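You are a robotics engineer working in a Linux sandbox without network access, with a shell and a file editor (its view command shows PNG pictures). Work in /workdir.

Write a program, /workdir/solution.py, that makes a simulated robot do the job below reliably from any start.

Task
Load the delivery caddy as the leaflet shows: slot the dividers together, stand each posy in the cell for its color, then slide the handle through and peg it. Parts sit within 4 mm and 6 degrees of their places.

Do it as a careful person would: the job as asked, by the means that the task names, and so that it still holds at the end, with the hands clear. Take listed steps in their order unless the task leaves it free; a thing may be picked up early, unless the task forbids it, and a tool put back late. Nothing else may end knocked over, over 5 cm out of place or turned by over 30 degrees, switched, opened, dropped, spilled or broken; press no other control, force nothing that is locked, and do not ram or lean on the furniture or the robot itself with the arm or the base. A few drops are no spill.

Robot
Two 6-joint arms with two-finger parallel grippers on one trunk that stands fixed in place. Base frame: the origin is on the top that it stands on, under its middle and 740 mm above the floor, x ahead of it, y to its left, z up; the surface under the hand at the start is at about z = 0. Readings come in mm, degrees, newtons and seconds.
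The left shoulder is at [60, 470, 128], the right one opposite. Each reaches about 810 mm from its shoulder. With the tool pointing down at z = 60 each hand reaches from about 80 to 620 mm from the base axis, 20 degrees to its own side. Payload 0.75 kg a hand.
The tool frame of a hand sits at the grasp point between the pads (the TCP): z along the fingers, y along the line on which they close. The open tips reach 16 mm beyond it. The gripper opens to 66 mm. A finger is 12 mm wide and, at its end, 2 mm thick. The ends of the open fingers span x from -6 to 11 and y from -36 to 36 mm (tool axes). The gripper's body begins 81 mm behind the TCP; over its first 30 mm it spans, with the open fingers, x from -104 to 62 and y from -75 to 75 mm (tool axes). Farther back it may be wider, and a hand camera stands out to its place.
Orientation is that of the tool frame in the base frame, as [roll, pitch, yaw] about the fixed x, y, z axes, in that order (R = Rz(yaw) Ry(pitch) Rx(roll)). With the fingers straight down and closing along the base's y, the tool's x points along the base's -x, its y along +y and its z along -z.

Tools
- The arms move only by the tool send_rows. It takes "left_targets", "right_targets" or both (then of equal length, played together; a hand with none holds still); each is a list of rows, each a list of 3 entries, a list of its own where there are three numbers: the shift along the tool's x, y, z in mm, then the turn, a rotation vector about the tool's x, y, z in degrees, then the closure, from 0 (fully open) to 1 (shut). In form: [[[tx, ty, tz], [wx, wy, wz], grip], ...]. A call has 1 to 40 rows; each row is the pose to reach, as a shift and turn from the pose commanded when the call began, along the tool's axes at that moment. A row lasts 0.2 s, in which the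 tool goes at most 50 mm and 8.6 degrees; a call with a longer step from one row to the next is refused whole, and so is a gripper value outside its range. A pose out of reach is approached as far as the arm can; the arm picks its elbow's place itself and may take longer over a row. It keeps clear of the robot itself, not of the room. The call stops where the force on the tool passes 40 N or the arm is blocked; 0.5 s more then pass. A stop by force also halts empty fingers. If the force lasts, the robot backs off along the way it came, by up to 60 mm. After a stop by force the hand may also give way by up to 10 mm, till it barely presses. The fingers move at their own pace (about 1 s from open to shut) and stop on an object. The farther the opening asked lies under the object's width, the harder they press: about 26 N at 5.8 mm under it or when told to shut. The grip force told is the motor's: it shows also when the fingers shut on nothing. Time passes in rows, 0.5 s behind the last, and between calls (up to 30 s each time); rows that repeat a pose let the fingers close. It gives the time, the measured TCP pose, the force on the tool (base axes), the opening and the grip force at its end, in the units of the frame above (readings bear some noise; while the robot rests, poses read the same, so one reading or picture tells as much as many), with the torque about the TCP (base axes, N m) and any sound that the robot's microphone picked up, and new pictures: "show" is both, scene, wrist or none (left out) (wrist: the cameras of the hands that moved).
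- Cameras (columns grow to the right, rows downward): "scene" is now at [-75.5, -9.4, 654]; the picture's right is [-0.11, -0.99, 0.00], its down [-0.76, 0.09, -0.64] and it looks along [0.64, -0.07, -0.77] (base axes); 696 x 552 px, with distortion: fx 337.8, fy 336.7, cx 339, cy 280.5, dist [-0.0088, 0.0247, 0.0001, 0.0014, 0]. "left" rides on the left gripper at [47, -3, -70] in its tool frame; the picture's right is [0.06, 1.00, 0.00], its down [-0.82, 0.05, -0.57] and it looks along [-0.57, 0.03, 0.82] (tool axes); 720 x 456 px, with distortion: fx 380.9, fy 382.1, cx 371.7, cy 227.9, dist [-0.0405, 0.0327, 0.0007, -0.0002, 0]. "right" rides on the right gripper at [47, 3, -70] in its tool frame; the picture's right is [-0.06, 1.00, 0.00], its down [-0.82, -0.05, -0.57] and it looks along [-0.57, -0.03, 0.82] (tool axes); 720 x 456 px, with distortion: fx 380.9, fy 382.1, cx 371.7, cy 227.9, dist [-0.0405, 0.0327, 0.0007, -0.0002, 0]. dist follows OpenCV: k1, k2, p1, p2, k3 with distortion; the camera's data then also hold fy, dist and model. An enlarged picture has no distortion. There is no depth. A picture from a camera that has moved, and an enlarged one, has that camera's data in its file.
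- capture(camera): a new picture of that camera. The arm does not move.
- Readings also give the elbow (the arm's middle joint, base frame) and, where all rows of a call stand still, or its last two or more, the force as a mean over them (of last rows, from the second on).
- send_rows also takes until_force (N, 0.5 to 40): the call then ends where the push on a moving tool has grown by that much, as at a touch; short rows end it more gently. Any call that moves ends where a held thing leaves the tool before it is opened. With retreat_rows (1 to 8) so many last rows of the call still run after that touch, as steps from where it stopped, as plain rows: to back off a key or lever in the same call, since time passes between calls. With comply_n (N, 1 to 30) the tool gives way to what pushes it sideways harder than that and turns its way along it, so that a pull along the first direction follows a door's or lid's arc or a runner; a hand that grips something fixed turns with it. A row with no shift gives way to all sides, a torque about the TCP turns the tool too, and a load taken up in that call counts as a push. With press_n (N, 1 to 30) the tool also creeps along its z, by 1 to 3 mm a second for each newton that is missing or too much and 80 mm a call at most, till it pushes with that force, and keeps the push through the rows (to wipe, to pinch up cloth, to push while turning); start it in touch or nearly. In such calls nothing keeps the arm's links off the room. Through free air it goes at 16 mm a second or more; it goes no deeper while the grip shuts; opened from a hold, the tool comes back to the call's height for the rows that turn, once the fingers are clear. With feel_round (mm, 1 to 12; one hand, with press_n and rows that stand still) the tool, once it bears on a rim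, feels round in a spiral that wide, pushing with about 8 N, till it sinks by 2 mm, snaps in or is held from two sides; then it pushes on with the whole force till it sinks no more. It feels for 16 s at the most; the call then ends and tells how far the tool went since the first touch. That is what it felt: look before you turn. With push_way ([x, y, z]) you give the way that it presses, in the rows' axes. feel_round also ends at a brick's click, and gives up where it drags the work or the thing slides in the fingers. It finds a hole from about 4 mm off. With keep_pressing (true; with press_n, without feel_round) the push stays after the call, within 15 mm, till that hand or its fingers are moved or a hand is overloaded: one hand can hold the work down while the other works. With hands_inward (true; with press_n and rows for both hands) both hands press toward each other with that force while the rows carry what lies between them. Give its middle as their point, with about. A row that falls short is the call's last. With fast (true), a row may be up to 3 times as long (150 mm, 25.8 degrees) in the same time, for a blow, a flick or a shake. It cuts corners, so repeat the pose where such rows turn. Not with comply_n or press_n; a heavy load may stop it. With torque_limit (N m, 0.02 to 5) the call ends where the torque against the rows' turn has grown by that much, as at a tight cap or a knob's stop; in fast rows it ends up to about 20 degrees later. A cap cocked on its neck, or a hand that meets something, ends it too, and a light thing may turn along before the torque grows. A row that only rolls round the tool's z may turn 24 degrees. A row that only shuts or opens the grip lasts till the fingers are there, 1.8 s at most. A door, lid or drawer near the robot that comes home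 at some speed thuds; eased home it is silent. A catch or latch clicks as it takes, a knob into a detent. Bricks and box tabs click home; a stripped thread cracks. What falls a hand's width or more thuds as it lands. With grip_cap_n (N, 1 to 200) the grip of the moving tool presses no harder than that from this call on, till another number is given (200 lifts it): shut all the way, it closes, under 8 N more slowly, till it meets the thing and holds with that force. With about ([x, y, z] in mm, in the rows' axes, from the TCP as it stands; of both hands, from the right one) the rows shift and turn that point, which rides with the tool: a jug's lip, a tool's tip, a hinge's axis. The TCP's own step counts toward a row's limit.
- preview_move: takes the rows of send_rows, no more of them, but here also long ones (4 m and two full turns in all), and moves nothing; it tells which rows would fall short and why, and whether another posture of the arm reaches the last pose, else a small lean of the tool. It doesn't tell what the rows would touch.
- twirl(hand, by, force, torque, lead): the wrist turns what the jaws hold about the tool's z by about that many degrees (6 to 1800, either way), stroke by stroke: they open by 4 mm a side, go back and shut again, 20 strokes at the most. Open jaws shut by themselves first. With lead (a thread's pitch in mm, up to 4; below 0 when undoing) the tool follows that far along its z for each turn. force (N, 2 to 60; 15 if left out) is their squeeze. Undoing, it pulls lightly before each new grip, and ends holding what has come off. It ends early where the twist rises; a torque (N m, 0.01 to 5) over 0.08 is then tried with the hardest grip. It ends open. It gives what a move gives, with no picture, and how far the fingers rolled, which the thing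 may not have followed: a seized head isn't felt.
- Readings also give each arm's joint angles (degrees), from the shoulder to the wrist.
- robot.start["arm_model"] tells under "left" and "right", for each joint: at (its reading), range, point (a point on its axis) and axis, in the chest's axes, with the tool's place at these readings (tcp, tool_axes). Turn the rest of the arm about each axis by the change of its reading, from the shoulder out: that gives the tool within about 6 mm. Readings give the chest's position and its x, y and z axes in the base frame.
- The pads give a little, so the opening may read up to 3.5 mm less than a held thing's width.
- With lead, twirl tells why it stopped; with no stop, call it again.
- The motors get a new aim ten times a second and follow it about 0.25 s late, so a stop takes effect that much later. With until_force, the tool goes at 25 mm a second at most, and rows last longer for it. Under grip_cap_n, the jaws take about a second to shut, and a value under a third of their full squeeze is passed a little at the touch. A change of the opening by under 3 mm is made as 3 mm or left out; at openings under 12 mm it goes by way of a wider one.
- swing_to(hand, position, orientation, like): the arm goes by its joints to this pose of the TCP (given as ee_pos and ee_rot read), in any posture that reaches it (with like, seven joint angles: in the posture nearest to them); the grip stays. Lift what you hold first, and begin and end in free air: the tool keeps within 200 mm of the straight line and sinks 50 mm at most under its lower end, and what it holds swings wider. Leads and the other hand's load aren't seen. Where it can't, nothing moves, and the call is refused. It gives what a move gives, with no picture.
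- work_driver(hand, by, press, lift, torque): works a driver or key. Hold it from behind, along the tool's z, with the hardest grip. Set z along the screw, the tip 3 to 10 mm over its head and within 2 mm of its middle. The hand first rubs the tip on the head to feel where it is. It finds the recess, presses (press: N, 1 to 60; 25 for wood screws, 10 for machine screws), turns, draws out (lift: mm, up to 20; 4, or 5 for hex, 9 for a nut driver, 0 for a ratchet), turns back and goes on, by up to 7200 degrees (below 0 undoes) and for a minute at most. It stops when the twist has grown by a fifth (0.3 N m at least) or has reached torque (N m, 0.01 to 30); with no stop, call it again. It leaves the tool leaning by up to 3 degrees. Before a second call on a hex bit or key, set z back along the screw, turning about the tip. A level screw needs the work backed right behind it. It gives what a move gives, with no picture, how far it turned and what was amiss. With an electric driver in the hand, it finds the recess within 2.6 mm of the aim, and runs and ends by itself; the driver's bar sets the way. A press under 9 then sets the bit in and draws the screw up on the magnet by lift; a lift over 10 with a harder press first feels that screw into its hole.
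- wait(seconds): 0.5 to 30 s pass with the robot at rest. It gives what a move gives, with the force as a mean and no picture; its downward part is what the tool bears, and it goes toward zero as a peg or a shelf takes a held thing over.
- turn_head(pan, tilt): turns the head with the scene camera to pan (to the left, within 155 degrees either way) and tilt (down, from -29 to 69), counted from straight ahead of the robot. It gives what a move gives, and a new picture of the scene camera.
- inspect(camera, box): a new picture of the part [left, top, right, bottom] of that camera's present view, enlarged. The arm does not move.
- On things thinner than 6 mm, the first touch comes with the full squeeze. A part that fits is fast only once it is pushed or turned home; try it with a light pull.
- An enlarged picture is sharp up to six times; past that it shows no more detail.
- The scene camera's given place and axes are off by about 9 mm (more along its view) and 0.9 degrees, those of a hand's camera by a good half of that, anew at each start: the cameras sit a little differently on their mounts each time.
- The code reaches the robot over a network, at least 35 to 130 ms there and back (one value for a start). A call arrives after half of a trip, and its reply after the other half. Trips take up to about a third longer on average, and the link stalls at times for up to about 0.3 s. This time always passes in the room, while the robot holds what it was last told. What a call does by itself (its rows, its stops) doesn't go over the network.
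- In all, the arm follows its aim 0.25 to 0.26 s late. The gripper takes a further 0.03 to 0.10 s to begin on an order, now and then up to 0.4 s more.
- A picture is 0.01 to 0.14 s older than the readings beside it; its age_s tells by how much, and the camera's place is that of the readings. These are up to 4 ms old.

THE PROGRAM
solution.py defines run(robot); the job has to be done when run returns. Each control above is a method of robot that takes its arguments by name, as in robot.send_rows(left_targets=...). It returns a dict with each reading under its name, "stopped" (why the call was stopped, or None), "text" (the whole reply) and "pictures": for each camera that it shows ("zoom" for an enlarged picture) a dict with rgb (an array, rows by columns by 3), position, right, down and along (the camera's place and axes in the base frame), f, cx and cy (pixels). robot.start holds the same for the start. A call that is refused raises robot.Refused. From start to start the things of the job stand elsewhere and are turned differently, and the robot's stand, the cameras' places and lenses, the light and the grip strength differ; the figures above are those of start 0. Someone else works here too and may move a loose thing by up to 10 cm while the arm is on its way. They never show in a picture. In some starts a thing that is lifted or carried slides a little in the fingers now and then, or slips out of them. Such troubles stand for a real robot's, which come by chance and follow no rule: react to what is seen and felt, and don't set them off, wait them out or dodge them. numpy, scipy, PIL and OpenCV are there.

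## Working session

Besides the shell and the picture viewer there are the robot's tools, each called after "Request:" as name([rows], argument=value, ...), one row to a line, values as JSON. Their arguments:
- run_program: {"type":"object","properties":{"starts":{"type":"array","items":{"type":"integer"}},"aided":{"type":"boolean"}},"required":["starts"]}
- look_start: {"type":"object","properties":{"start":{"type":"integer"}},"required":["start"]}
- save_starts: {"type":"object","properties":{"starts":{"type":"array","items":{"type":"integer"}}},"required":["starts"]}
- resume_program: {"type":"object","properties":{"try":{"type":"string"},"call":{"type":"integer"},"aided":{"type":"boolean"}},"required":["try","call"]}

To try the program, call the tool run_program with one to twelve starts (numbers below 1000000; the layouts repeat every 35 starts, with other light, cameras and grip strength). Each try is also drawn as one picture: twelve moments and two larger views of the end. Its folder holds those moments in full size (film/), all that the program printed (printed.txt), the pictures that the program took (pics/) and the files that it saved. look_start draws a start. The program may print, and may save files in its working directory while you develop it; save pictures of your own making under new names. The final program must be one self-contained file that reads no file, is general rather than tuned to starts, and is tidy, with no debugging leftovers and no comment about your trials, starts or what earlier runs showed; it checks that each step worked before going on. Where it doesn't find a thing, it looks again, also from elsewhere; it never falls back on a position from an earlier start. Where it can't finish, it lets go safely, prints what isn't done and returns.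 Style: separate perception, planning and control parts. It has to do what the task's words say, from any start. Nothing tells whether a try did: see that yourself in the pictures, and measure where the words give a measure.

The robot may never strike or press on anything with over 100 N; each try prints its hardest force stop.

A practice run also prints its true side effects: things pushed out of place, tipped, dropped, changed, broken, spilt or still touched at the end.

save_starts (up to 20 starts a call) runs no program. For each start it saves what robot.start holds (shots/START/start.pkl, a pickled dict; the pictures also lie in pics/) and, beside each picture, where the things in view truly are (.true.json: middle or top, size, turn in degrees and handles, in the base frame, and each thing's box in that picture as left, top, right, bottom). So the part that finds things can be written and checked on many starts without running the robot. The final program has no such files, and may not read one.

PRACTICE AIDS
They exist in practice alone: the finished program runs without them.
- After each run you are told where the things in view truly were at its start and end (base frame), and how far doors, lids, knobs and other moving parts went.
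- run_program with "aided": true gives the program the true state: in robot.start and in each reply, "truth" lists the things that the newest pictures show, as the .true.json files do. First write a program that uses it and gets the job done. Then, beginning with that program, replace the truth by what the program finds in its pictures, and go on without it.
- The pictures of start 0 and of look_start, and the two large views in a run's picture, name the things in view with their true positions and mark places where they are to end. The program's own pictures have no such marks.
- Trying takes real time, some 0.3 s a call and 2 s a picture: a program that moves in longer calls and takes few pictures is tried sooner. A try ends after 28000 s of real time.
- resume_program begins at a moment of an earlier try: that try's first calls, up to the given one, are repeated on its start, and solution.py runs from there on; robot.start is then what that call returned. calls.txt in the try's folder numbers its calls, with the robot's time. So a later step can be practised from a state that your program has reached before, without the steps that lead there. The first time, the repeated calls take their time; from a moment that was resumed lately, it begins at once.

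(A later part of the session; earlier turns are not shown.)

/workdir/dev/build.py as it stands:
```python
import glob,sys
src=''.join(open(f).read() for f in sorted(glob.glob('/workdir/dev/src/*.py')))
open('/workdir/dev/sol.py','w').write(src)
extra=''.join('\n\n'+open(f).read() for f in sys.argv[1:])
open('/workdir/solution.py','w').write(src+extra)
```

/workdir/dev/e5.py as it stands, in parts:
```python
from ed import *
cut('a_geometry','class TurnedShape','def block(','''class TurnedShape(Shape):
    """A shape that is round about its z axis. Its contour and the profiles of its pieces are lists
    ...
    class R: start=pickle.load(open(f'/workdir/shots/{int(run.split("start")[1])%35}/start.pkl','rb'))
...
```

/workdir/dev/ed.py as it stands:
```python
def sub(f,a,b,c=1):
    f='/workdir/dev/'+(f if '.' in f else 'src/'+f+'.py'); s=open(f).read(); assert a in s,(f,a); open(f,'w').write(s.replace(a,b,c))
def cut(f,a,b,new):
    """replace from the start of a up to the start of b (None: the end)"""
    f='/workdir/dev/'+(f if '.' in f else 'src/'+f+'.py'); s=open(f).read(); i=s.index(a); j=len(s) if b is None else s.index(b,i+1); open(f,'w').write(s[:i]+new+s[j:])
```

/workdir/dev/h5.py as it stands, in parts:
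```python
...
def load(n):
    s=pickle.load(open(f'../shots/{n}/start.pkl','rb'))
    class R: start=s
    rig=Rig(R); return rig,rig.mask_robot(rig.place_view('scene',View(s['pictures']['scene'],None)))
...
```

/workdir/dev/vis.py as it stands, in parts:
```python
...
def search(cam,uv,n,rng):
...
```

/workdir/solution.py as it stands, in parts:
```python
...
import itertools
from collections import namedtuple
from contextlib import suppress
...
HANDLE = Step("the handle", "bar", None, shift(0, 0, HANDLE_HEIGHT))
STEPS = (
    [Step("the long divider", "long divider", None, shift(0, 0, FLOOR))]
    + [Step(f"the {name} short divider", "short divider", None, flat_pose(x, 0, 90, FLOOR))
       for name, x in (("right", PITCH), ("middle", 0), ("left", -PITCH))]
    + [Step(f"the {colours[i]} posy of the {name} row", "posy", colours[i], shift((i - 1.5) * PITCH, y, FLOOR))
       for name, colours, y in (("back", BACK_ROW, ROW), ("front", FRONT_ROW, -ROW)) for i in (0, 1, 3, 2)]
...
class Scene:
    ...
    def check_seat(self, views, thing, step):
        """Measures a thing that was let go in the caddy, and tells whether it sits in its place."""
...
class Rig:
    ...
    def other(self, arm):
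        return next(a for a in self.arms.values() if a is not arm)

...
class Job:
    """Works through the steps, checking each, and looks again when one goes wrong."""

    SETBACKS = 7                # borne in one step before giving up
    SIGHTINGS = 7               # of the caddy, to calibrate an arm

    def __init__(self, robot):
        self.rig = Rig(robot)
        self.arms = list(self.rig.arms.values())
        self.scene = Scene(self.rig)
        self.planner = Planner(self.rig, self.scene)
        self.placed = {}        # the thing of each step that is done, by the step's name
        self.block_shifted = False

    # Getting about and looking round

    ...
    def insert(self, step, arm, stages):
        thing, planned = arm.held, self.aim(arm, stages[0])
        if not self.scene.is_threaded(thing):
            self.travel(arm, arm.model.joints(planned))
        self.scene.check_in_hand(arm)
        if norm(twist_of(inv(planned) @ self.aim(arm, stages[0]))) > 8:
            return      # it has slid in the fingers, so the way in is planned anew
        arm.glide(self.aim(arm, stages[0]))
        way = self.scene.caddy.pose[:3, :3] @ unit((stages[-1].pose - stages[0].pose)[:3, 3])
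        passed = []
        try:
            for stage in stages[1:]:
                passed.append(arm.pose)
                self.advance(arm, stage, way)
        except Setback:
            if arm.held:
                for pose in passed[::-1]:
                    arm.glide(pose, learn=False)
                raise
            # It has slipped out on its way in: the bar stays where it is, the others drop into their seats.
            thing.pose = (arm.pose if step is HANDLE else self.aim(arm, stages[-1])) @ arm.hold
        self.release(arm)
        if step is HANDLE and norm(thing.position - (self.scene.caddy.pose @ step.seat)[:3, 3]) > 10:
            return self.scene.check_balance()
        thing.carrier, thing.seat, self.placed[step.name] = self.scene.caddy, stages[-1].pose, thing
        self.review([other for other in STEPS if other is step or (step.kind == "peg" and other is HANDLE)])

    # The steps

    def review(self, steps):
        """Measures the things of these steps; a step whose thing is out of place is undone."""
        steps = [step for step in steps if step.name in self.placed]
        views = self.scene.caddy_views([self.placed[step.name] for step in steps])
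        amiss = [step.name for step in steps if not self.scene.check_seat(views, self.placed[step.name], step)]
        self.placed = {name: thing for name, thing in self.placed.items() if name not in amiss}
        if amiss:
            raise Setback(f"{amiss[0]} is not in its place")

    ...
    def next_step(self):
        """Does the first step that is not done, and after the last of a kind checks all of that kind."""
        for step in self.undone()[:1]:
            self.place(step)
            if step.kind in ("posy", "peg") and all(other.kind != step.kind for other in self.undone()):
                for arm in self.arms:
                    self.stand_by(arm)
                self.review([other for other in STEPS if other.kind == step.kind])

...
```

```bash
cd /workdir; cat dev/src/f_scene.py; grep -n "def ways_in" -A48 dev/src/g_plan.py; cat dev/trace.py | head -70
```

```text
# ======================================================================================
# Perception: keeping the picture of the scene up to date
# ======================================================================================
class Astray(Setback):
    """A thing is not where it was last seen."""


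class Unseen(Setback):
    """The cameras do not make out a thing in the fingers."""


class Scene:
    """What is known about the things on the table."""

    def __init__(self, rig):
        self.rig, self.caddy, self.clutter, self.surveyed = rig, Thing("caddy"), Clutter(), False
        rack, self.peg_block, self.bar = Thing("rack"), Thing("peg block"), Thing("bar")
        self.kit = [self.caddy, rack, self.peg_block, self.bar, Thing("peg"), Thing("peg")]
        self.kit += [Thing("posy", colour=colour) for colour in BACK_ROW + FRONT_ROW]
        self.kit += [Thing(kind, carrier=rack, seat=seat) for kind, seat in PACKING]
        self.mistaken = []      # things as they were thought to lie, where a closer look did not show them

    @property
    def things(self):
        return [t for t in self.kit if t.pose is not None]

    def lost(self):
        return [t for t in self.kit if t.pose is None]

    def others(self, thing):
        return [t for t in self.things if t is not thing]

    def riders(self, carrier):
        return [t for t in self.kit if t.carrier is carrier]

    def on_table(self):
        return [t for t in self.things if t.carrier is None and t not in self.rig.held()]

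    def spare(self, step):
        return [t for t in self.things if (t.kind, t.colour) == (step.kind, step.colour) and t.carrier is not self.caddy]

    def eyes(self):
        """The poses of the eyes in the caddy's posts."""
        return [self.caddy.pose @ shift(x, 0, HANDLE_HEIGHT) for x in (EYE, -EYE) if self.caddy.pose is not None]

    def threaded_bar(self):
        """The bar's pose in the caddy's frame if it runs through a post's eye."""
        for eye in self.eyes() if self.bar.pose is not None else ():
            if self.bar.shape.distance((inv(self.bar.pose) @ eye)[None, :3, 3])[0] < 3:
                return inv(self.caddy.pose) @ self.bar.pose
        return None

    def is_threaded(self, thing):
        return thing is self.bar and self.threaded_bar() is not None

    def move(self, thing, pose):
        """Notes a new pose, or None for an unknown one, for the thing and all that sits in it."""
        thing.pose = pose
        for rider in self.riders(thing):
            rider.pose = None if pose is None else pose @ rider.seat

    def loaded_shape(self, thing):
        parts = [(np.eye(4), thing.shape)] + [(rider.seat, rider.shape) for rider in self.riders(thing)]
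        if len(parts) == 1:
            return thing.shape
        return Shape(np.vstack([apply(seat, shape.edges) for seat, shape in parts]),
                     [apply(seat, piece) for seat, shape in parts for piece in shape.pieces], thing.shape.blocks, spacing=4.0)

    def level(self, view):
        """Corrects the scene camera's mount so that the caddy stands flat on the table."""
        guesses = Search(view).guesses("caddy", None, np.eye(4), [], 6)
        fit = max((locate([view], self.caddy.shape, pose, (9, 9, 9, 1, 1, 3)) for pose in guesses),
                  key=lambda f: f.merit, default=Fit(None))
        if fit.good():
            close = self.rig.look("scene", apply(fit.pose, self.caddy.shape.corners))
            fit = locate([close], self.caddy.shape, fit.pose, (6, 6, 6, 1, 1, 1))
        if not fit.good(0.75):
            raise Astray("the caddy is not in sight")
        self.move(self.caddy, flat_pose(*fit.pose[:2, 3], heading(fit.pose[:, 0])))
        self.rig.scene_mount = inv(view.told) @ self.caddy.pose @ inv(fit.pose) @ view.pose
        self.rig.place_view("scene", view)

    def update(self, views, anew=False):
        """Forgets the things whose colours (or anew, whose edges) are missing from the views, and
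        looks in them for all that have no known place."""
        searches = [Search(view) for view in views]
        for thing in self.on_table():
            seen = [search.colour_match(thing, self.others(thing)) for search in searches if search.resolves(thing.pose)]
            matches = [match for share, match in seen if share > (0.3 if self.riders(thing) else 0.7)]
            if matches and max(matches) < 0.25:
                self.move(thing, None)
            elif matches and anew:
                fit = locate(views, thing.shape, thing.pose, LOOKS[thing.kind].spread, self.others(thing))
                self.move(thing, fit.pose if fit.merit > LOOKS[thing.kind].quality else None)
        self.seek(searches)

    def doubt(self, found):
        """What is taken off a find's rating for the times that it has proved wrong."""
        return 0.08 * sum(wrong.kind == found.kind and overlap(found, wrong, 8) for wrong in self.mistaken)

    def toppled_poses(self, divider):
        """How a divider may lie or lean on what stands round the place that it was taken from:
        for each distance to the side, the angles at which it sinks lowest and bears near an edge."""
        place = flat_pose(*divider.taken_from[:2, 3], heading(divider.taken_from[:, 0]))
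        sides, rolls, kept = np.arange(-100, 101), np.arange(-90, 90, 3), []
        points = lattice(np.linspace(-0.9, 0.9, 7) * divider.shape.high[0], sides, range(2, 82, 2))
        solid = clearance(apply(place, points)[:, None], 2.0, self.things, 1.0) < 0.1
        skyline = (solid * points[:, 2]).reshape(7, len(sides), -1).max((0, 2), initial=2)
        _, across, up = apply(rotations(0, rolls), np.outer(range(-20, 21), Z)).T
        needs = np.interp(sides[::2, None, None] + across, sides, skyline) - up
        heights, at_edges = needs.max(1), np.delete(needs, slice(9, -9), 1).max(1)
        lowest = np.argwhere((heights == minimum_filter1d(heights, 9, mode="wrap")) & (at_edges > heights - 1))
        for z, y, roll in sorted((heights[i, j], sides[2 * i], rolls[j]) for i, j in lowest):
            if all(abs(y - other_y) > 6 or abs(roll - other_roll) > 15 for other_y, other_roll in kept):
                kept.append((y, roll))
                angles = [angle for angle in (roll, roll + 180, roll - 180) if abs(angle) < 128]
                yield from place @ shift(0, y, z) @ rotations(0, angles) @ shift(-DIVIDER_HEIGHT / 2 * Z)

    def seek_fallen(self, searches, divider):
        """A divider that slips out as it is lifted mostly falls back into its groove, or topples
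        beside it; else it lies askew there, or propped up on something."""
        def consider(pose, spreads, favour=0.0):
            for spread in spreads:
                pivot = shift(apply(pose, DIVIDER_HEIGHT / 2 * Z)) @ turn(heading(pose[:, 0]) * Z)
                fit = locate([search.view for search in searches], divider.shape, pose, spread, self.things, pivot)
                pose = fit.pose
            found, balls = Thing(divider.kind, pose), divider.shape.balls
            sightings = sum(min(search.colour_match(found, self.things)) > 0.25 for search in searches)
            if sightings and min(clearance(apply(pose, balls[:, :3]), balls[:, 3], self.things), *found.corners[:, 2]) > -4:
                rated.append((fit.merit + favour + 0.08 * (sightings > 1) - self.doubt(found), pose))

        rated, toppled = [(0.81, None)], list(self.toppled_poses(divider))
        consider(divider.taken_from, [(5, 2.5, 0.8, 1.2, 0.6, 1.5)], 0.1)
        for guess in toppled:
            consider(guess, [(5, 2.5, 0.8, 2.5, 0.6, 1.5)])
        if all(rating < 0.9 for rating, _ in rated):
            for guess in [pose for pose in toppled if footing(pose)[1] > 60]:
                consider(shift(5 * Z) @ guess, np.outer((1, 0.6, 0.3), (6, 5, 4, 9, 3, 650 / divider.shape.high[0])))
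        self.move(divider, max(rated, key=lambda pair: pair[0])[1])

    def seek_in_posts(self, searches):
        """A bar that is let go in a post's eye stays there, level or tipped till it wedges."""
        poses = [eye @ turn(tip * Y) @ shift(x * X) for eye in self.eyes() for tip in (0, WEDGED, -WEDGED) for x in range(-160, 161, 10)]
        rated = [(LOOKS["bar"].quality, None)]
        for search in searches:
            for pose in sorted(poses, key=lambda pose: -search.marks_match("bar", pose))[:6]:
                fit = locate([search.view], self.bar.shape, pose, (6, 1.5, 1.5, 0.5, 2.5, 2.5), self.things, pose)
                if fit.share > 0.4 and search.colour_match(Thing("bar", fit.pose), self.things)[1] > 0.35:
                    rated.append((fit.merit, fit.pose))
        self.move(self.bar, max(rated, key=lambda pair: pair[0])[1])

    def seek(self, searches):
        if self.bar.pose is None and self.bar.taken_from is not None:
            self.seek_in_posts(searches)
        for thing in self.lost():
            if "divider" in thing.kind and thing.carrier is None and thing.taken_from is not None:
                self.seek_fallen(searches, thing)
        for kind in 2 * list(LOOKS):        # what is found in the first round explains what it hides
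            lost = [t for t in self.lost() if t.kind == kind and t.carrier is None]
            colours, rests = dict.fromkeys(t.colour for t in lost), LOOKS[kind].rests[:1 + self.surveyed]
            rated = [pair for search in searches if lost
                     for pair in search.finds(kind, self.loaded_shape(lost[0]), colours, rests, self.things, self.doubt)]
            for _, found in sorted(rated, key=lambda pair: -pair[0]):
                thing = next((t for t in lost if t.colour == found.colour and t.pose is None), None)
                if thing and not any(overlap(found, other) for other in self.things):
                    self.move(thing, found.pose)

    def survey(self):
        """Takes in the whole table; the arms have to be out of the way."""
        view = self.rig.panorama()
        if not self.surveyed:
            self.level(view)
        self.update([view], anew=self.surveyed)
        self.clutter.carve(view, self.things)
        self.surveyed = True

    def glance(self):
        """Checks by their colours that the things in sight are still in their places."""
        search = Search(self.rig.look("scene"))
        for thing in self.on_table():
            share, match = search.colour_match(thing, self.others(thing))
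            if share > 0.7 and match < 0.15:
                raise Astray(f"the {thing} has been moved")

    def forget(self, thing):
        self.move(thing.carrier or thing, None)

    def find(self, views, thing, spread, pivot=None, tries=((1, 0), (3, 0)), quality=0.56):
        """Fits the thing near where it should be, and if that fails, farther around. Each try
        widens the spread by a factor, and swings the thing by an angle about the pivot's y."""
        fits = []
        for factor, swing in tries:
            pose = pivot @ turn(swing * Y) @ inv(pivot) @ thing.pose if swing else thing.pose
            fits.append(locate(views, thing.shape, pose, np.multiply(spread, factor), self.others(thing), pivot))
            if fits[-1].good(quality + 0.15, max(30, fits[0].count)):
                break
        fits = [fit for fit in fits if fit.good(quality, max(30, fits[0].count))]
        if fits:
            self.move(thing, max(fits, key=lambda fit: fit.merit).pose)
        return bool(fits)

    def check_before_grasp(self, arm, thing):
        """Measures a thing anew; the camera of the hand that is about to take it has the last word."""
        views = [self.rig.look(arm.hand, thing.corners), self.rig.look("scene", thing.corners, 60)]
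        spin, expected = 5 if isinstance(thing.shape, TurnedShape) else 1, Thing(thing.kind, thing.pose)
        if not self.find(views, thing, (3, 3, 1, 0.3, 0.3, spin)) or norm(thing.position - expected.position) > 15:
            self.mistaken.append(expected)
            self.forget(thing)
            raise Astray(f"the {thing} is not where it was expected")
        self.find(views[:1], thing, (1, 1, 1, 0.2, 0.2, spin / 3), tries=[(1, 0)])

    def check_caddy(self, view=None):
        """Measures the caddy anew, and tells how far it has moved."""
        before = self.caddy.corners
        if not self.find([view or self.rig.look("scene", before)], self.caddy, (2.5, 2.5, 0, 0, 0, 0.8), quality=0.68):
            self.forget(self.caddy)
            raise Astray("the caddy has been moved")
        return norm(self.caddy.corners - before, axis=1).max()

    def caddy_views(self, things):
        """Pictures of the caddy and the things. The caddy is found anew, and each camera set by it."""
        corners = np.vstack([t.corners for t in [self.caddy] + things])
        views = [self.rig.look(camera, corners) for camera in ("scene",) + HANDS]
        self.check_caddy(views[0])
        for view in views[1:]:
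            fit = camera_from_caddy(view, self.caddy, (1, 1, 1, 0.3, 0.3, 0.3), self.others(self.caddy))
            if fit.good(0.6, 80):
                view.pose = fit.pose
        return views

    def check_in_hand(self, arm):
        """Measures anew how the thing sits in the fingers, against the caddy."""
        views = [] if self.caddy.pose is None else self.caddy_views([arm.held])
        tries = [(1, 0), (3, 0), (6, 0)] + [(3, side * swing) for swing in (18, 36, 56) for side in (1, -1)]
        if not views or not self.find(views, arm.held, (2, 1.5, 2, 1.5, 3, 1), arm.pose @ shift(PAD_X, 0, 9), tries):
            raise Unseen(f"the {arm.held} is not made out in the fingers")
        arm.hold = inv(arm.pose) @ arm.held.pose

    def check_balance(self):
        """Measures the bar where it was let go in one post; it may have tipped there."""
        views = self.caddy_views([self.bar])
        eye = min(self.eyes(), key=lambda eye: norm(eye[:3, 3] - self.bar.position))
        if not self.find(views, self.bar, (2, 1, 1, 1, 2, 2), eye, [(1, 0), (1, WEDGED), (1, -WEDGED), (3, 0)]):
            self.forget(self.bar)
            raise Astray("the bar has not stayed where it was let go")

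    def check_seat(self, views, thing, step):
        """Measures a thing that was let go in the caddy, and tells whether it sits in its place."""
        if not self.find(views, thing, (1.5, 1.5, 1.5, 1, 1, 1)):
            thing.carrier = thing.pose = None
            return False
        thing.seat = inv(self.caddy.pose) @ thing.pose
        off = inv(step.seat) @ thing.seat
        middle = (thing.shape.low + thing.shape.high) / 2
        axes = [2] if isinstance(thing.shape, TurnedShape) else [0, 2]
        seated = norm(apply(off, middle) - middle) < 3.5 and np.abs(off[axes, axes]).min() > np.cos(np.radians(5))
        thing.carrier = self.caddy if seated else None
        return seated


def overlap(thing, other, margin=0):
    inner = np.vstack([points for _, weight, points in LOOKS[thing.kind].marks if weight > 0])
    return other.shape.distance(apply(inv(other.pose) @ thing.pose, inner)).min() < margin
58:def ways_in(step, bar):
59-    """The alternative ways to a step's seat: stages of the thing's pose in the caddy's frame. At
60-    some the cameras look; at those with a tolerance it hangs free and is brought that close.
61-    The bar's pose in that frame is given once it is threaded."""
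62-    def stage(*offset, look=False, tolerance=None, spin=(0, 0, 0)):
63-        return Stage(step.seat @ shift(offset) @ turn(spin), look, tolerance)
64-
65-    if step.kind == "long divider":     # lowered askew past the posts, then swung in above the ribs
66-        return [[stage(0, 0, 72, spin=Z * skew), stage(0, 0, 52, spin=Z * skew * 0.7, tolerance=1.2),
67-                 stage(0, 0, 51, look=True, tolerance=1.4), stage(0, 0, 35), stage(0, 0, 22, look=True), stage(0, 0, -0.5)]
68-                for skew in (20, -20)]
69-    if step.kind == "short divider":    # one corner dips in and feels for its wall, then the other follows
70-        return [[stage(3 * s, 0, 66, spin=dip), stage(3 * s, 0, 57, spin=dip, tolerance=1.2), stage(2.5 * s, 0, 49, spin=dip),
71-                 stage(0.3 * s, 0, 47.5, spin=dip, tolerance=1.1), stage(-2 * s, 0, 44, spin=dip),
72-                 stage(-2 * s, 0, 35, spin=dip / 5), stage(0, 0, 30, look=True), stage(0, 0, 14), stage(0, 0, -0.5)]
73-                for s, dip in ((1, -5 * Y), (-1, 5 * Y))]
74-    if step.kind == "posy":
75-        return [[stage(0, 0, 72), stage(0, 0, 52, tolerance=1.5), stage(0, 0, 36),
76-                 stage(0, 0, 3.5, look=True, tolerance=1.2), stage(0, 0, -1)]]
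77-    if step.kind == "bar":              # slid in till it balances in one post, then taken anew beyond that post and drawn on
78-        halves = {s: ([stage(s * 326, 0, 0), stage(s * 309, 0, 0, look=True, tolerance=1.6), stage(s * 292, 0, 0),
79-                       stage(s * 280, 0, 0, look=True), stage(s * 200, 0, 0), stage(s * EYE, 0, 0, look=True, tolerance=1.5)],
80-                      [stage(s * 60, 0, 0, look=True, tolerance=1.6), stage(s * 47, 0, 0, look=True, tolerance=1.6),
81-                       stage(s * 30, 0, 0), stage(s * 18, 0, 0, look=True), stage(0, 0, 0, tolerance=1.5)]) for s in (1, -1)}
82-        if bar is None:
83-            return [first for first, _ in halves.values()]
84-        x = bar[0, 3]
85-        half = halves[np.copysign(1, x)][int(abs(x) < EYE + 20)]
86-        return [[stage(x, 0, 0)] + [ahead for ahead in half if abs(ahead.pose[0, 3]) <= abs(x)]]
87-    side, bar = np.sign(step.seat[0, 3]), HANDLE.seat if bar is None else bar
88-    x, y, z = bar[:3, 3] + PEG_HOLE * side * np.sign(bar[0, 0]) * bar[:3, 0] + 9 * Z - step.seat[:3, 3]
89-    # With its tip in the hole the peg draws the bar along, so that its head comes down clear of the post.
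90-    return [[stage(x + side * 6, y, z + 46), stage(x, y, z + 31, tolerance=1.1), stage(x, y, z + 17),
91-             stage(side * 0.7, y, z + 17, look=True), stage(0, y, z)]]
92-
93-
94-def waypoints(way):
95-    """Poses along a way, so close together that a hand can't pass an obstacle between two."""
96-    poses = [stage.pose for stage in way[:-1:2] + way[-1:]]
97-    return np.vstack([poses[:1]] + [between(a, b, np.linspace(0, 1, int(norm((b - a)[:3, 3]) / 25) + 2)[1:])
98-                                    for a, b in zip(poses, poses[1:])])
99-
100-
101-# ======================================================================================
102-# Planning: postures, clearance, routes and the next move
103-# ======================================================================================
104-def strain(q):
105-    """How awkward postures are: 0 for easy ones, infinite where the arm must not go."""
106-    least, low = np.array([[-70, -70, 27, -160, 12, -165], [-40, -25, 50, -100, 30, -135]])
LOG=[]; TRUTHS=[]
def wrap(cls,name,before=None,after=None):
    f=getattr(cls,name)
    def g(self,*a,**k):
        b=before(self,*a,**k) if before else None
        r=f(self,*a,**k)
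        if after: after(self,r,b,*a,**k)
        return r
    setattr(cls,name,g)
TR={'t':None,'calls':0,'pics':0}
def _call(self,r,b,name,**k):
    TR['calls']+=1; TR['pics']+=len(r.get('pictures') or {})
    if r.get('truth'): TR['t']=r['truth']; TRUTHS.append((TR['calls'],r.get('time_s'),r['truth'],[self.readings[h+'_ee_pos'] for h in HANDS]))
    if r.get('stopped') or 'out of reach' in r.get('text',''): print('   TEXT',r['text'][:400].replace('\n',' | '))
    if r.get('stopped') or r.get('sound') or 'sound' in r.get('text','') : print('   !! call',TR['calls'],name,r.get('stopped'),'|',[l for l in r['text'].split('\n') if 'sound' in l or 'heard' in l])
wrap(Rig,'call',after=_call)
def true_of(thing): return ''
_find=Scene.find
FITS=[]; _locate=locate
def locate(*a,**k): FITS.append(_locate(*a,**k)); return FITS[-1]
def find(self,views,thing,spread,pivot=None,*a,**k):
    t0=time.time(); P=thing.pose
    FITS.clear()
    if not _find(self,views,thing,spread,pivot,*a,**k):
        if k.get('tries')!=[(1,0)]: print('   NOT FOUND',thing,[(round(float(f.quality),2),f.count) for f in FITS],'call',TR['calls'],'o',overlay(views,thing.shape,P,self.others(thing),'lost'),true_of(thing))
        return False
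    f=next(f for f in FITS if f.pose is thing.pose)
    if thing.kind=='caddy': TR['cq']=min(TR.get('cq',(1,0)),(round(float(f.quality),2),f.count))
    pv=shift(P[:3,3]) if pivot is None else pivot; d=twist_of(inv(pv)@f.pose@inv(P)@pv)
    if thing.kind!='caddy' or norm(d)>1:
        print(f'   find {thing} q{f.quality:.2f} n{f.count} d',d.round(1),true_of(Thing(thing.kind,f.pose)),'o',overlay(views,thing.shape,f.pose,self.others(thing),thing.kind[:4]))
    return True
Scene.find=find
def _plan(self,r,t0,thing,ways,*a):
    m=r[1]; print(f'  plan {thing} {thing.position.round(0)} {r[0]:.1f}',type(m).__name__,m and m.arm.hand,f'lean {angle_between(m.grip[:3,2],-Z):.0f} at {m.grip[0,3]:.0f}' if isinstance(m,Pick) else '',f'({time.time()-t0:.1f}s) call',TR['calls'])
wrap(Planner,'next_move',lambda *a:time.time(),_plan)
wrap(Arm,'set_opening',after=lambda s,r,b,o,**k:o==0 and say(s,'   grip'))
def _fb(self,path,*a,**k): return self.q,self.load.copy(),self.wander.copy()
wrap(Arm,'follow',_fb,lambda s,r,b,path,rest=0,learn=True:LOG.append((s.hand,*b,np.array(path),s.q,learn,str(s.held))))
def note(self,r,b,arm,stage,way):
    r=self.rig.readings; h=arm.hand
    print('   stage',twist_of(inv(self.scene.caddy.pose@stage.pose)@arm.held.pose).round(1),'F',r[h+'_wrist_force'],'o',r[h+'_opening'])
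wrap(Job,'advance',after=note)
wrap(Arm,'wiggle',lambda s,p,w,r:print('   WIGGLE',s.held,r,'lag',round((p-s.pose)[:3,3]@w,1),'call',TR['calls']))
wrap(Job,'place',lambda s,st:print('==',st.name,'t',s.rig.readings['time_s'],'real',round(time.time()-TR['t0']),'call',TR['calls']))
wrap(Job,'recover',lambda s,thoroughly:print('   RECOVER',thoroughly,'call',TR['calls']))
wrap(Scene,'check_seat',after=lambda s,r,b,v,t,st:print('   seat',st.name,r,(inv(st.seat)@t.seat)[:3,3].round(1),'mid',(apply(inv(st.seat)@t.seat,(t.shape.low+t.shape.high)/2)-(t.shape.low+t.shape.high)/2).round(1),'tilt',round(angle_between(t.seat[:3,2],Z),1)))
wrap(Calibration,'add',after=lambda s,r,b,*a:len(s.sightings)==7 and print('calib',s.model.errors.round(1),norm(s.misfits(),axis=1).round(1)))
def _upd(s,r,b,searches):
    for view in [x.view for x in searches]: TR['u']=TR.get('u',0)+1; TR['u']<40 and save_view(view,'pano.pkl' if TR['u']==1 else f"view{TR['u']}.pkl",truth=TR['t'])
    print('   update',TR['u'],'lost',[str(t) for t in s.kit if t.pose is None],'moved',[(str(t),t.position.round(0).tolist()) for t,p in zip(s.kit,b) if TR['u']>1 and t.pose is not None and (p is None or norm(p[:3,3]-t.position)>6)])
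wrap(Scene,'seek',lambda s,*a,**k:[t.pose for t in s.kit],_upd)
def _state(s,*a):
    d=dict(kit=[(t.pose,t.seat,t.carrier and s.scene.kit.index(t.carrier)) for t in s.scene.kit],placed={k:s.scene.kit.index(t) for k,t in s.placed.items()},mount=s.rig.scene_mount,
      arms=[dict(errors=a.model.errors,cam=a.model.nominal_camera,held=a.held and s.scene.kit.index(a.held),**{k:getattr(a,k) for k in 'command closure load wander hold in_step'.split()}) for a in s.arms])
    STATES[TR['calls']]=d; pickle.dump((STATES,s.scene.clutter.field.astype(np.float16)),open('states.pkl','wb'))
STATES={}
_init=Job.__init__
def init(s,robot): _init(s,robot); TR['job']=s
Job.__init__=init
wrap(Planner,'next_move',lambda *a:TR.get('live') and _state(TR['job']))
wrap(Job,'recover',lambda s,thoroughly:_state(s))
def restore(job,folder,call):
    S,field=pickle.load(open(f'/workdir/runs/{folder}/states.pkl','rb')); d=S[call]; sc=job.scene
    for t,(p,s,c) in zip(sc.kit,d['kit']): t.pose,t.seat,t.carrier=p,s,None if c is None else sc.kit[c]
    job.placed={k:sc.kit[i] for k,i in d['placed'].items()}; job.rig.scene_mount=d['mount']; sc.clutter.field=field.astype(float); sc.surveyed=True
    for a,e in zip(job.arms,d['arms']):
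        e=dict(e); a.model.nominal_camera=e.pop('cam'); a.model.set_errors(e.pop('errors')); h=e.pop('held'); a.held=None if h is None else sc.kit[h]; a.__dict__.update(e)
_run=run
def run(robot):
```

```bash
cd /workdir; head -5 runs/047_start2049/calls.txt; wc -l runs/047_start2049/calls.txt; ls dev; cat dev/dbg.py | head -60
```

```text
1 0.8 s swing_to
2 4.2 s send_rows
3 5.1 s swing_to
4 8.7 s send_rows
5 9.8 s turn_head
610 runs/047_start2049/calls.txt
__pycache__
_e.py
_t.py
a.png
bd.sh
build.py
c1.py
c2.py
c3.py
c4.py
c5.py
cache
cal.pkl
data.py
dbg.py
e1.py
e2.py
e3.py
e4.py
e5.py
ed.py
ev.py
f1.py
f2.py
f3.py
f4.py
f5.py
fin.py
g1.py
g2.py
h1.py
h2.py
h3.py
h4.py
h5.py
h6.py
h7.py
inj1.py
inj2.py
inj3.py
inj4.py
inj5.py
inj6.py
kin.py
m.png
m1.png
m1.txt
m2.txt
m3.txt
meas.py
meas2.py
mk.sh
mock.py
mont.py
mv.py
o001_x.jpg
old_sol.py
p0.py
p1.py
p2.py
p3.py
p4.py
p5.py
p6.py
p7.py
p8.py
p9.py
q1.py
q2.py
q3.py
q4.py
q5.py
q6.py
q7.py
qs.py
r1.py
r2.py
r3.py
r4.py
runmock.sh
runw6.sh
s1.py
selfc.pkl
sol.py
soldbg.py
src
src_drag
src_v4
summ.py
t1.py
t2.py
t3.py
tints.pkl
tr.py
trace.py
u1.py
u2.py
u3.py
u4.pkl
u4.py
u5.py
u6.py
u7.py
v1_clean.py
v2_clean.py
v3_clean.py
v4_clean.py
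v4a_clean.py
v5_clean.py
vis.py
w1.py
w10.py
w11.py
w12.py
w13.py
w2.py
w3.py
w4.pkl
w4.py
w5.pkl
w5.py
w6.py
w7.py
w8.py
w9.py
x2.py
x3.py
x4.py
xlib.py
import sys,pickle,time,traceback
np.set_printoptions(precision=2,suppress=True,linewidth=200)
_n=[0]
def overlay(views,shape,pose,others=(),tag=''):
    ims=[]
    for v in views:
        im=cv2.convertScaleAbs(v.rgb,alpha=min(2.5,115/v.rgb[v.blind==0].mean()) if (v.blind==0).any() else 1)[...,::-1].copy(); o=Outline(v,shape,pose,pose,others)
        im[cv2.morphologyEx(v.blind,cv2.MORPH_GRADIENT,np.ones((2,2)))>0]=(255,0,255)
        for p in np.rint(o.pixels).astype(int): im[p[1]:p[1]+2,p[0]:p[0]+2]=(0,255,0)
        ims.append(im)
    H=max(i.shape[0] for i in ims)
    _n[0]+=1; cv2.imwrite(f'o{_n[0]:03d}_{tag}.jpg',np.hstack([np.pad(i,((0,H-i.shape[0]),(0,0),(0,0))) for i in ims])); return _n[0]
KIND={'delivery caddy':'caddy','handle bar':'bar','handle peg':'peg','table posy':'posy','long divider':'long divider','short divider':'short divider'}
def truth_pose(t):
    k=KIND[t['name']]; yaw=t['yaw']; c=t['centre']
    if k=='caddy' and yaw>0: yaw-=180
    if k=='peg': return flat_pose(c[0],c[1],yaw+90,8)@turn(Y*-90)@shift(0,0,3)
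    return flat_pose(c[0],c[1],yaw,{'bar':9,'long divider':6,'short divider':6}.get(k,0))
def jmove(arm,pose):
    q0,q1=arm.q,arm.model.joints(pose); arm.travel([q0+np.outer(np.linspace(0,1,50),q1-q0)])
def say(a,t=''):
    r=a.rig.readings; h=a.hand; print(t,r['time_s'],h,a.pose[:3,3].round(1),'F',r[h+'_wrist_force'],'o',r[h+'_opening'],r[h+'_grasp_force'],r['stopped'] or '',r.get('sound',''))
def save_view(v,name,**k):
    pickle.dump(dict(png=cv2.imencode('.png',v.rgb)[1],blind=cv2.imencode('.png',v.blind)[1],pose=v.pose,told=v.told,focal=v.focal,centre=v.centre,dist=v.dist,**k),open(name,'wb'))
def load_view(name):
    d=pickle.load(open(name,'rb')); T=d['told']
    v=View(dict(rgb=cv2.imdecode(d['png'],-1),position=T[:3,3],right=T[:3,0],down=T[:3,1],along=T[:3,2],f=d['focal'][0],fy=d['focal'][1],cx=d['centre'][0]+.5,cy=d['centre'][1]+.5,dist=d['dist']),d['pose'])
    v.blind=cv2.imdecode(d['blind'],-1); return v,d
def angle_between(a, b):
    return np.degrees(np.arccos(np.clip(unit(a) @ unit(b), -1, 1)))
```

```bash
cd /workdir; sed -n 70,100p dev/trace.py; grep -l " mid " runs/*/printed.txt | sed 's/_start.*//' | uniq -c; grep -h "seat the .* posy" runs/0{3[5-9],4*}_*/printed.txt | python3 -c "
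import sys,re,numpy as np
A=[];T=[]
for l in sys.stdin:
    m=re.search(r'mid \[(.*)\] tilt (.*)',l)
    if m: A.append(list(map(float,m.group(1).split()))); T.append(float(m.group(2)))
A=np.array(A); n=np.linalg.norm(A,axis=1); print(len(A),np.median(A,0),A[n<6].std(0)); print(np.histogram(n,[0,1,1.5,2,2.5,3,3.5,4,6,99])); print(np.percentile(T,[50,90,99]))
"; ls runs/046_start* -d | head -3; ls runs/046_start*/ | grep pkl | sort | uniq -c | head -5
```

```text
def run(robot):
    out=sys.stdout; sys.stdout=open('out.txt','w',buffering=1); TR['t0']=time.time(); TR['live']=1
    try: _run(robot)
    except Exception: traceback.print_exc(file=sys.stdout)
    pickle.dump(LOG,open('log.pkl','wb')); pickle.dump(TRUTHS,open('truths.pkl','wb')); print('done',TR['calls'],TR['pics'],round(time.time()-TR['t0']),TR.get('cq'))
    sys.stdout=out; L=open('out.txt').read().split('\n'); print(sum('Setback:' in l for l in L),'setbacks;',L[-3][:100],L[-2])
def truth_things(tr):
    cols=iter(FRONT_ROW+BACK_ROW)
    T=[Thing(KIND[t['name']],truth_pose(t),next(cols) if t['name']=='table posy' else None) for t in tr]
    return T+[Thing('rack',T[1].pose@shift(0,-36,-6))]
runs/046_start462
runs/046_start463
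runs/046_start475
      8 log.pkl
      8 pano.pkl
      8 seek1.pkl
      5 seek10.pkl
      2 seek11.pklTraceback (most recent call last):
  File "<string>", line 7, in <module>
    A=np.array(A); n=np.linalg.norm(A,axis=1); print(len(A),np.median(A,0),A[n<6].std(0)); print(np.histogram(n,[0,1,1.5,2,2.5,3,3.5,4,6,99])); print(np.percentile(T,[50,90,99]))
                     ~~~~~~~~~~~~~~^^^^^^^^^^
    return sqrt(add.reduce(s, axis=axis, keepdims=keepdims))
                ~~~~~~~~~~^^^^^^^^^^^^^^^^^^^^^^^^^^^^^^^^^
numpy.exceptions.AxisError: axis 1 is out of bounds for array of dimension 1
```

```bash
cd /workdir; grep -l " mid " runs/*/out.txt | sed 's/_start.*//' | uniq -c | tr '\n' ' '; grep -h "seat the .* posy" runs/*/out.txt | python3 -c "
import sys,re,numpy as np
A=[];T=[]
for l in sys.stdin:
    m=re.search(r'mid \[(.*)\] tilt (.*)',l)
    if m: A.append(list(map(float,m.group(1).split()))); T.append(float(m.group(2)))
A=np.array(A); n=np.linalg.norm(A,axis=1); print(len(A),np.median(A,0),A[n<6].std(0)); print(np.histogram(n,[0,1,1.5,2,2.5,3,3.5,4,6,99])); print(np.percentile(T,[50,90,99]))
"; for f in runs/*/truths.pkl; do s=$(stat -c %s $f); [ $s -gt 1000 ] && echo $f; done | sed 's/_start.*//' | uniq -c | tr '\n' ' '; python3 -c "
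import pickle
T=pickle.load(open('/workdir/runs/046_start462/truths.pkl','rb')); print(T[-1][2][:3])"
```

```text
      4 runs/028      12 runs/029      12 runs/030       6 runs/039       6 runs/040       8 runs/043      11 runs/044       8 runs/045       8 runs/046 640 [-0.3  0.1  0. ] [0.83074983 0.78111397 0.12325253]
(array([344, 176,  74,  30,  10,   6,   0,   0,   0]), array([ 0. ,  1. ,  1.5,  2. ,  2.5,  3. ,  3.5,  4. ,  6. , 99. ]))
[0.1 0.3 0.5]
      4 runs/013       8 runs/016      12 runs/019      12 runs/021       8 runs/022       6 runs/023       6 runs/024       6 runs/025       5 runs/026       4 runs/028      12 runs/029      12 runs/030       6 runs/039       6 runs/040      12 runs/043      11 runs/044      10 runs/045       8 runs/046 [{'name': 'delivery caddy', 'centre': [330.0, 9.0, 87.0], 'size': [272.0, 140.0, 174.0], 'yaw': -89.0, 'tilt': 0, 'foot_top_z': [0.0, 174.0]}, {'name': 'long divider', 'centre': [330.0, 9.0, 32.0], 'size': [251.0, 4.0, 44.0], 'yaw': -89.0, 'tilt': 0, 'foot_top_z': [10.0, 54.0]}, {'name': 'short divider', 'centre': [331.0, -55.0, 32.0], 'size': [123.0, 4.0, 44.0], 'yaw': 1.0, 'tilt': 0, 'foot_top_z': [10.0, 54.0]}]
```

```bash
cd /workdir; cat > dev/y1.py <<'E'
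import glob,re,pickle,numpy as np
N=np.linalg.norm
rows={'back':('yellow pink white purple'.split(),31.5),'front':('pink white purple yellow'.split(),-31.5)}
E=[]
for d in sorted(glob.glob('runs/0[234]*_start*')):
    try: txt=open(d+'/out.txt').read(); T=pickle.load(open(d+'/truths.pkl','rb'))
    except Exception: continue
    M={}
    for c,r,v in re.findall(r'seat the (\w+) posy of the (\w+) row True .*mid \[(.*)\]',txt): M.setdefault((c,r),[]).append(np.array(list(map(float,v.split())))[:2])
    if len(M)<8 or not T: continue
    tr=next((t[2] for t in T[::-1] if sum(x['name']=='table posy' for x in t[2])==8 and t[2][0]['name']=='delivery caddy'),None)
    if tr is None: continue
    c=tr[0]; a=np.radians(c['yaw']-180*(c['yaw']>0)); R=np.array([[np.cos(a),np.sin(a)],[-np.sin(a),np.cos(a)]])
    P=np.array([R@(np.array(x['centre'][:2])-c['centre'][:2]) for x in tr if x['name']=='table posy'])
    for (col,r),v in M.items():
        cell=np.array(((rows[r][0].index(col)-1.5)*63,rows[r][1])); e=min(P-cell,key=N); E.append([*v[0],*v[-1],*e])
        if max(N(e),N(v[0]),N(v[-1]))>2.6: print(d[5:],col,r,[x.tolist() for x in v],'true',e.round(1),round(N(e),1))
E=np.array(E); print(len(E),'first-last sd',(E[:,:2]-E[:,2:4]).std(0).round(2),'last-true',(E[:,2:4]-E[:,4:]).mean(0).round(2),(E[:,2:4]-E[:,4:]).std(0).round(2),'slope',[np.polyfit(E[:,2+i],E[:,4+i],1).round(2) for i in (0,1)])
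E
python3 dev/y1.py
```

```text
028_start425 yellow back [[2.3, 0.6], [2.2, 0.7]] true [2.6 1.7] 3.1
028_start425 pink back [[1.6, 0.3], [1.9, 0.0]] true [2.6 0.5] 2.7
028_start425 white front [[0.1, 1.7], [0.2, 1.7]] true [0.5 2.6] 2.6
028_start426 purple back [[0.1, 3.1], [-0.0, 3.0]] true [0.1 3. ] 3.0
028_start426 white back [[0.9, 2.6], [1.7, 2.8]] true [1.  3.3] 3.5
028_start426 purple front [[-1.7, 1.2], [-1.8, 1.1]] true [-2.5  1.4] 2.9
029_start425 pink front [[-3.1, 0.5], [-3.1, 0.6]] true [-2.7 -0.1] 2.7
029_start429 yellow front [[2.7, -0.4], [2.7, -0.4]] true [ 2.5 -0.3] 2.5
029_start58 pink back [[-1.3, -2.3], [-1.3, -2.1]] true [-1.8 -1.8] 2.5
030_start1000 pink front [[-2.4, 0.2], [-2.5, 0.2]] true [-3.1 -0.1] 3.1
030_start1000 purple front [[-1.7, 1.2], [-2.2, 1.1]] true [-2.7  0.9] 2.9
030_start1004 yellow back [[-0.2, 2.5], [-0.2, 2.4]] true [-0.1  3.2] 3.2
030_start1005 yellow back [[-0.3, -1.5], [-0.2, -1.5]] true [ 0.3 -2.9] 2.9
030_start1010 white back [[-2.7, 0.8], [-2.9, 0.6]] true [-2.7 -0.2] 2.7
030_start1010 purple front [[-1.6, -1.1], [-1.6, -1.1]] true [-1.8 -2. ] 2.7
040_start2013 white back [[-1.1, 2.0], [-1.7, 2.0]] true [-1.9  3. ] 3.5
040_start2030 white back [[-0.7, 2.5], [-1.2, 2.8]] true [-0.5  2.5] 2.5
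320 first-last sd [0.18 0.17] last-true [0.01 0.05] [0.41 0.53] slope [array([ 0.98, -0.01]), array([ 1.11, -0.06])]
```

```bash
cd /workdir/dev; cp -r src src_v5; grep -n "^from\|^import" src/*.py; cat > _e.py <<'E'
from ed import *
sub('a_geometry','from collections import namedtuple','from collections import Counter, namedtuple')
sub('f_scene','def check_seat(self, views, thing, step):','def check_seat(self, views, thing, step, tolerance):')
sub('f_scene','- middle) < 3.5 and','- middle) < tolerance and')
sub('i_job','''    SIGHTINGS = 7               # of the caddy, to calibrate an arm
''','''    SIGHTINGS = 7               # of the caddy, to calibrate an arm
    FAIR = 3.6                  # how far from its place a thing may be measured, in mm
    NEAT = 2.8                  # a posy farther off than this is set again, twice at the most
''')
sub('i_job','''        self.block_shifted = False

''','''        self.settings = Counter()   # how often a thing has been set in its place, by the step's name
        self.block_shifted = False

''')
sub('i_job','''        self.review([other for other in STEPS if other is step or (step.kind == "peg" and other is HANDLE)])
''','''        self.settings[step.name] += 1
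        self.review([other for other in STEPS if other is step or (step.kind == "peg" and other is HANDLE)],
                    self.NEAT if step.kind == "posy" and self.settings[step.name] <= 2 else self.FAIR)
''')
sub('i_job','def review(self, steps):','def review(self, steps, tolerance):')
sub('i_job','self.placed[step.name], step)]','self.placed[step.name], step, tolerance)]')
sub('i_job','if other.kind == step.kind])','if other.kind == step.kind], self.FAIR)')
E
python3 _e.py; sed -i "s/after=lambda s,r,b,v,t,st:print('   seat'/after=lambda s,r,b,v,t,st,tol:print('   seat'/" trace.py; echo "Job.NEAT=0.9" > inj7.py; diff -r src src_v5; python3 build.py dbg.py trace.py inj7.py; python3 -m py_compile ../solution.py; tail -3 ../solution.py
```

```text
src/a_geometry.py:6:import itertools
src/a_geometry.py:7:from collections import namedtuple
src/a_geometry.py:8:from contextlib import suppress
src/a_geometry.py:10:import cv2
src/a_geometry.py:11:import numpy as np
src/a_geometry.py:12:from numpy.linalg import inv, norm
src/a_geometry.py:13:from scipy.ndimage import distance_transform_edt, map_coordinates, minimum_filter1d
src/a_geometry.py:14:from scipy.optimize import least_squares
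src/a_geometry.py:15:from scipy.sparse.csgraph import dijkstra
src/a_geometry.py:16:from scipy.spatial import ConvexHull
src/a_geometry.py:17:from scipy.spatial.transform import Rotation
diff -r src/a_geometry.py src_v5/a_geometry.py
7c7
< from collections import Counter, namedtuple
---
> from collections import namedtuple
diff -r src/f_scene.py src_v5/f_scene.py
249c249
<     def check_seat(self, views, thing, step, tolerance):
---
>     def check_seat(self, views, thing, step):
258c258
<         seated = norm(apply(off, middle) - middle) < tolerance and np.abs(off[axes, axes]).min() > np.cos(np.radians(5))
---
>         seated = norm(apply(off, middle) - middle) < 3.5 and np.abs(off[axes, axes]).min() > np.cos(np.radians(5))
diff -r src/i_job.py src_v5/i_job.py
15,16d14
<     FAIR = 3.6                  # how far from its place a thing may be measured, in mm
<     NEAT = 2.8                  # a posy farther off than this is set again, twice at the most
24d21
<         self.settings = Counter()   # how often a thing has been set in its place, by the step's name
206,208c203
<         self.settings[step.name] += 1
<         self.review([other for other in STEPS if other is step or (step.kind == "peg" and other is HANDLE)],
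<                     self.NEAT if step.kind == "posy" and self.settings[step.name] <= 2 else self.FAIR)
---
>         self.review([other for other in STEPS if other is step or (step.kind == "peg" and other is HANDLE)])
212c207
<     def review(self, steps, tolerance):
---
>     def review(self, steps):
216c211
<         amiss = [step.name for step in steps if not self.scene.check_seat(views, self.placed[step.name], step, tolerance)]
---
>         amiss = [step.name for step in steps if not self.scene.check_seat(views, self.placed[step.name], step)]
331c326
<                 self.review([other for other in STEPS if other.kind == step.kind], self.FAIR)
---
>                 self.review([other for other in STEPS if other.kind == step.kind])


Job.NEAT=0.9
```

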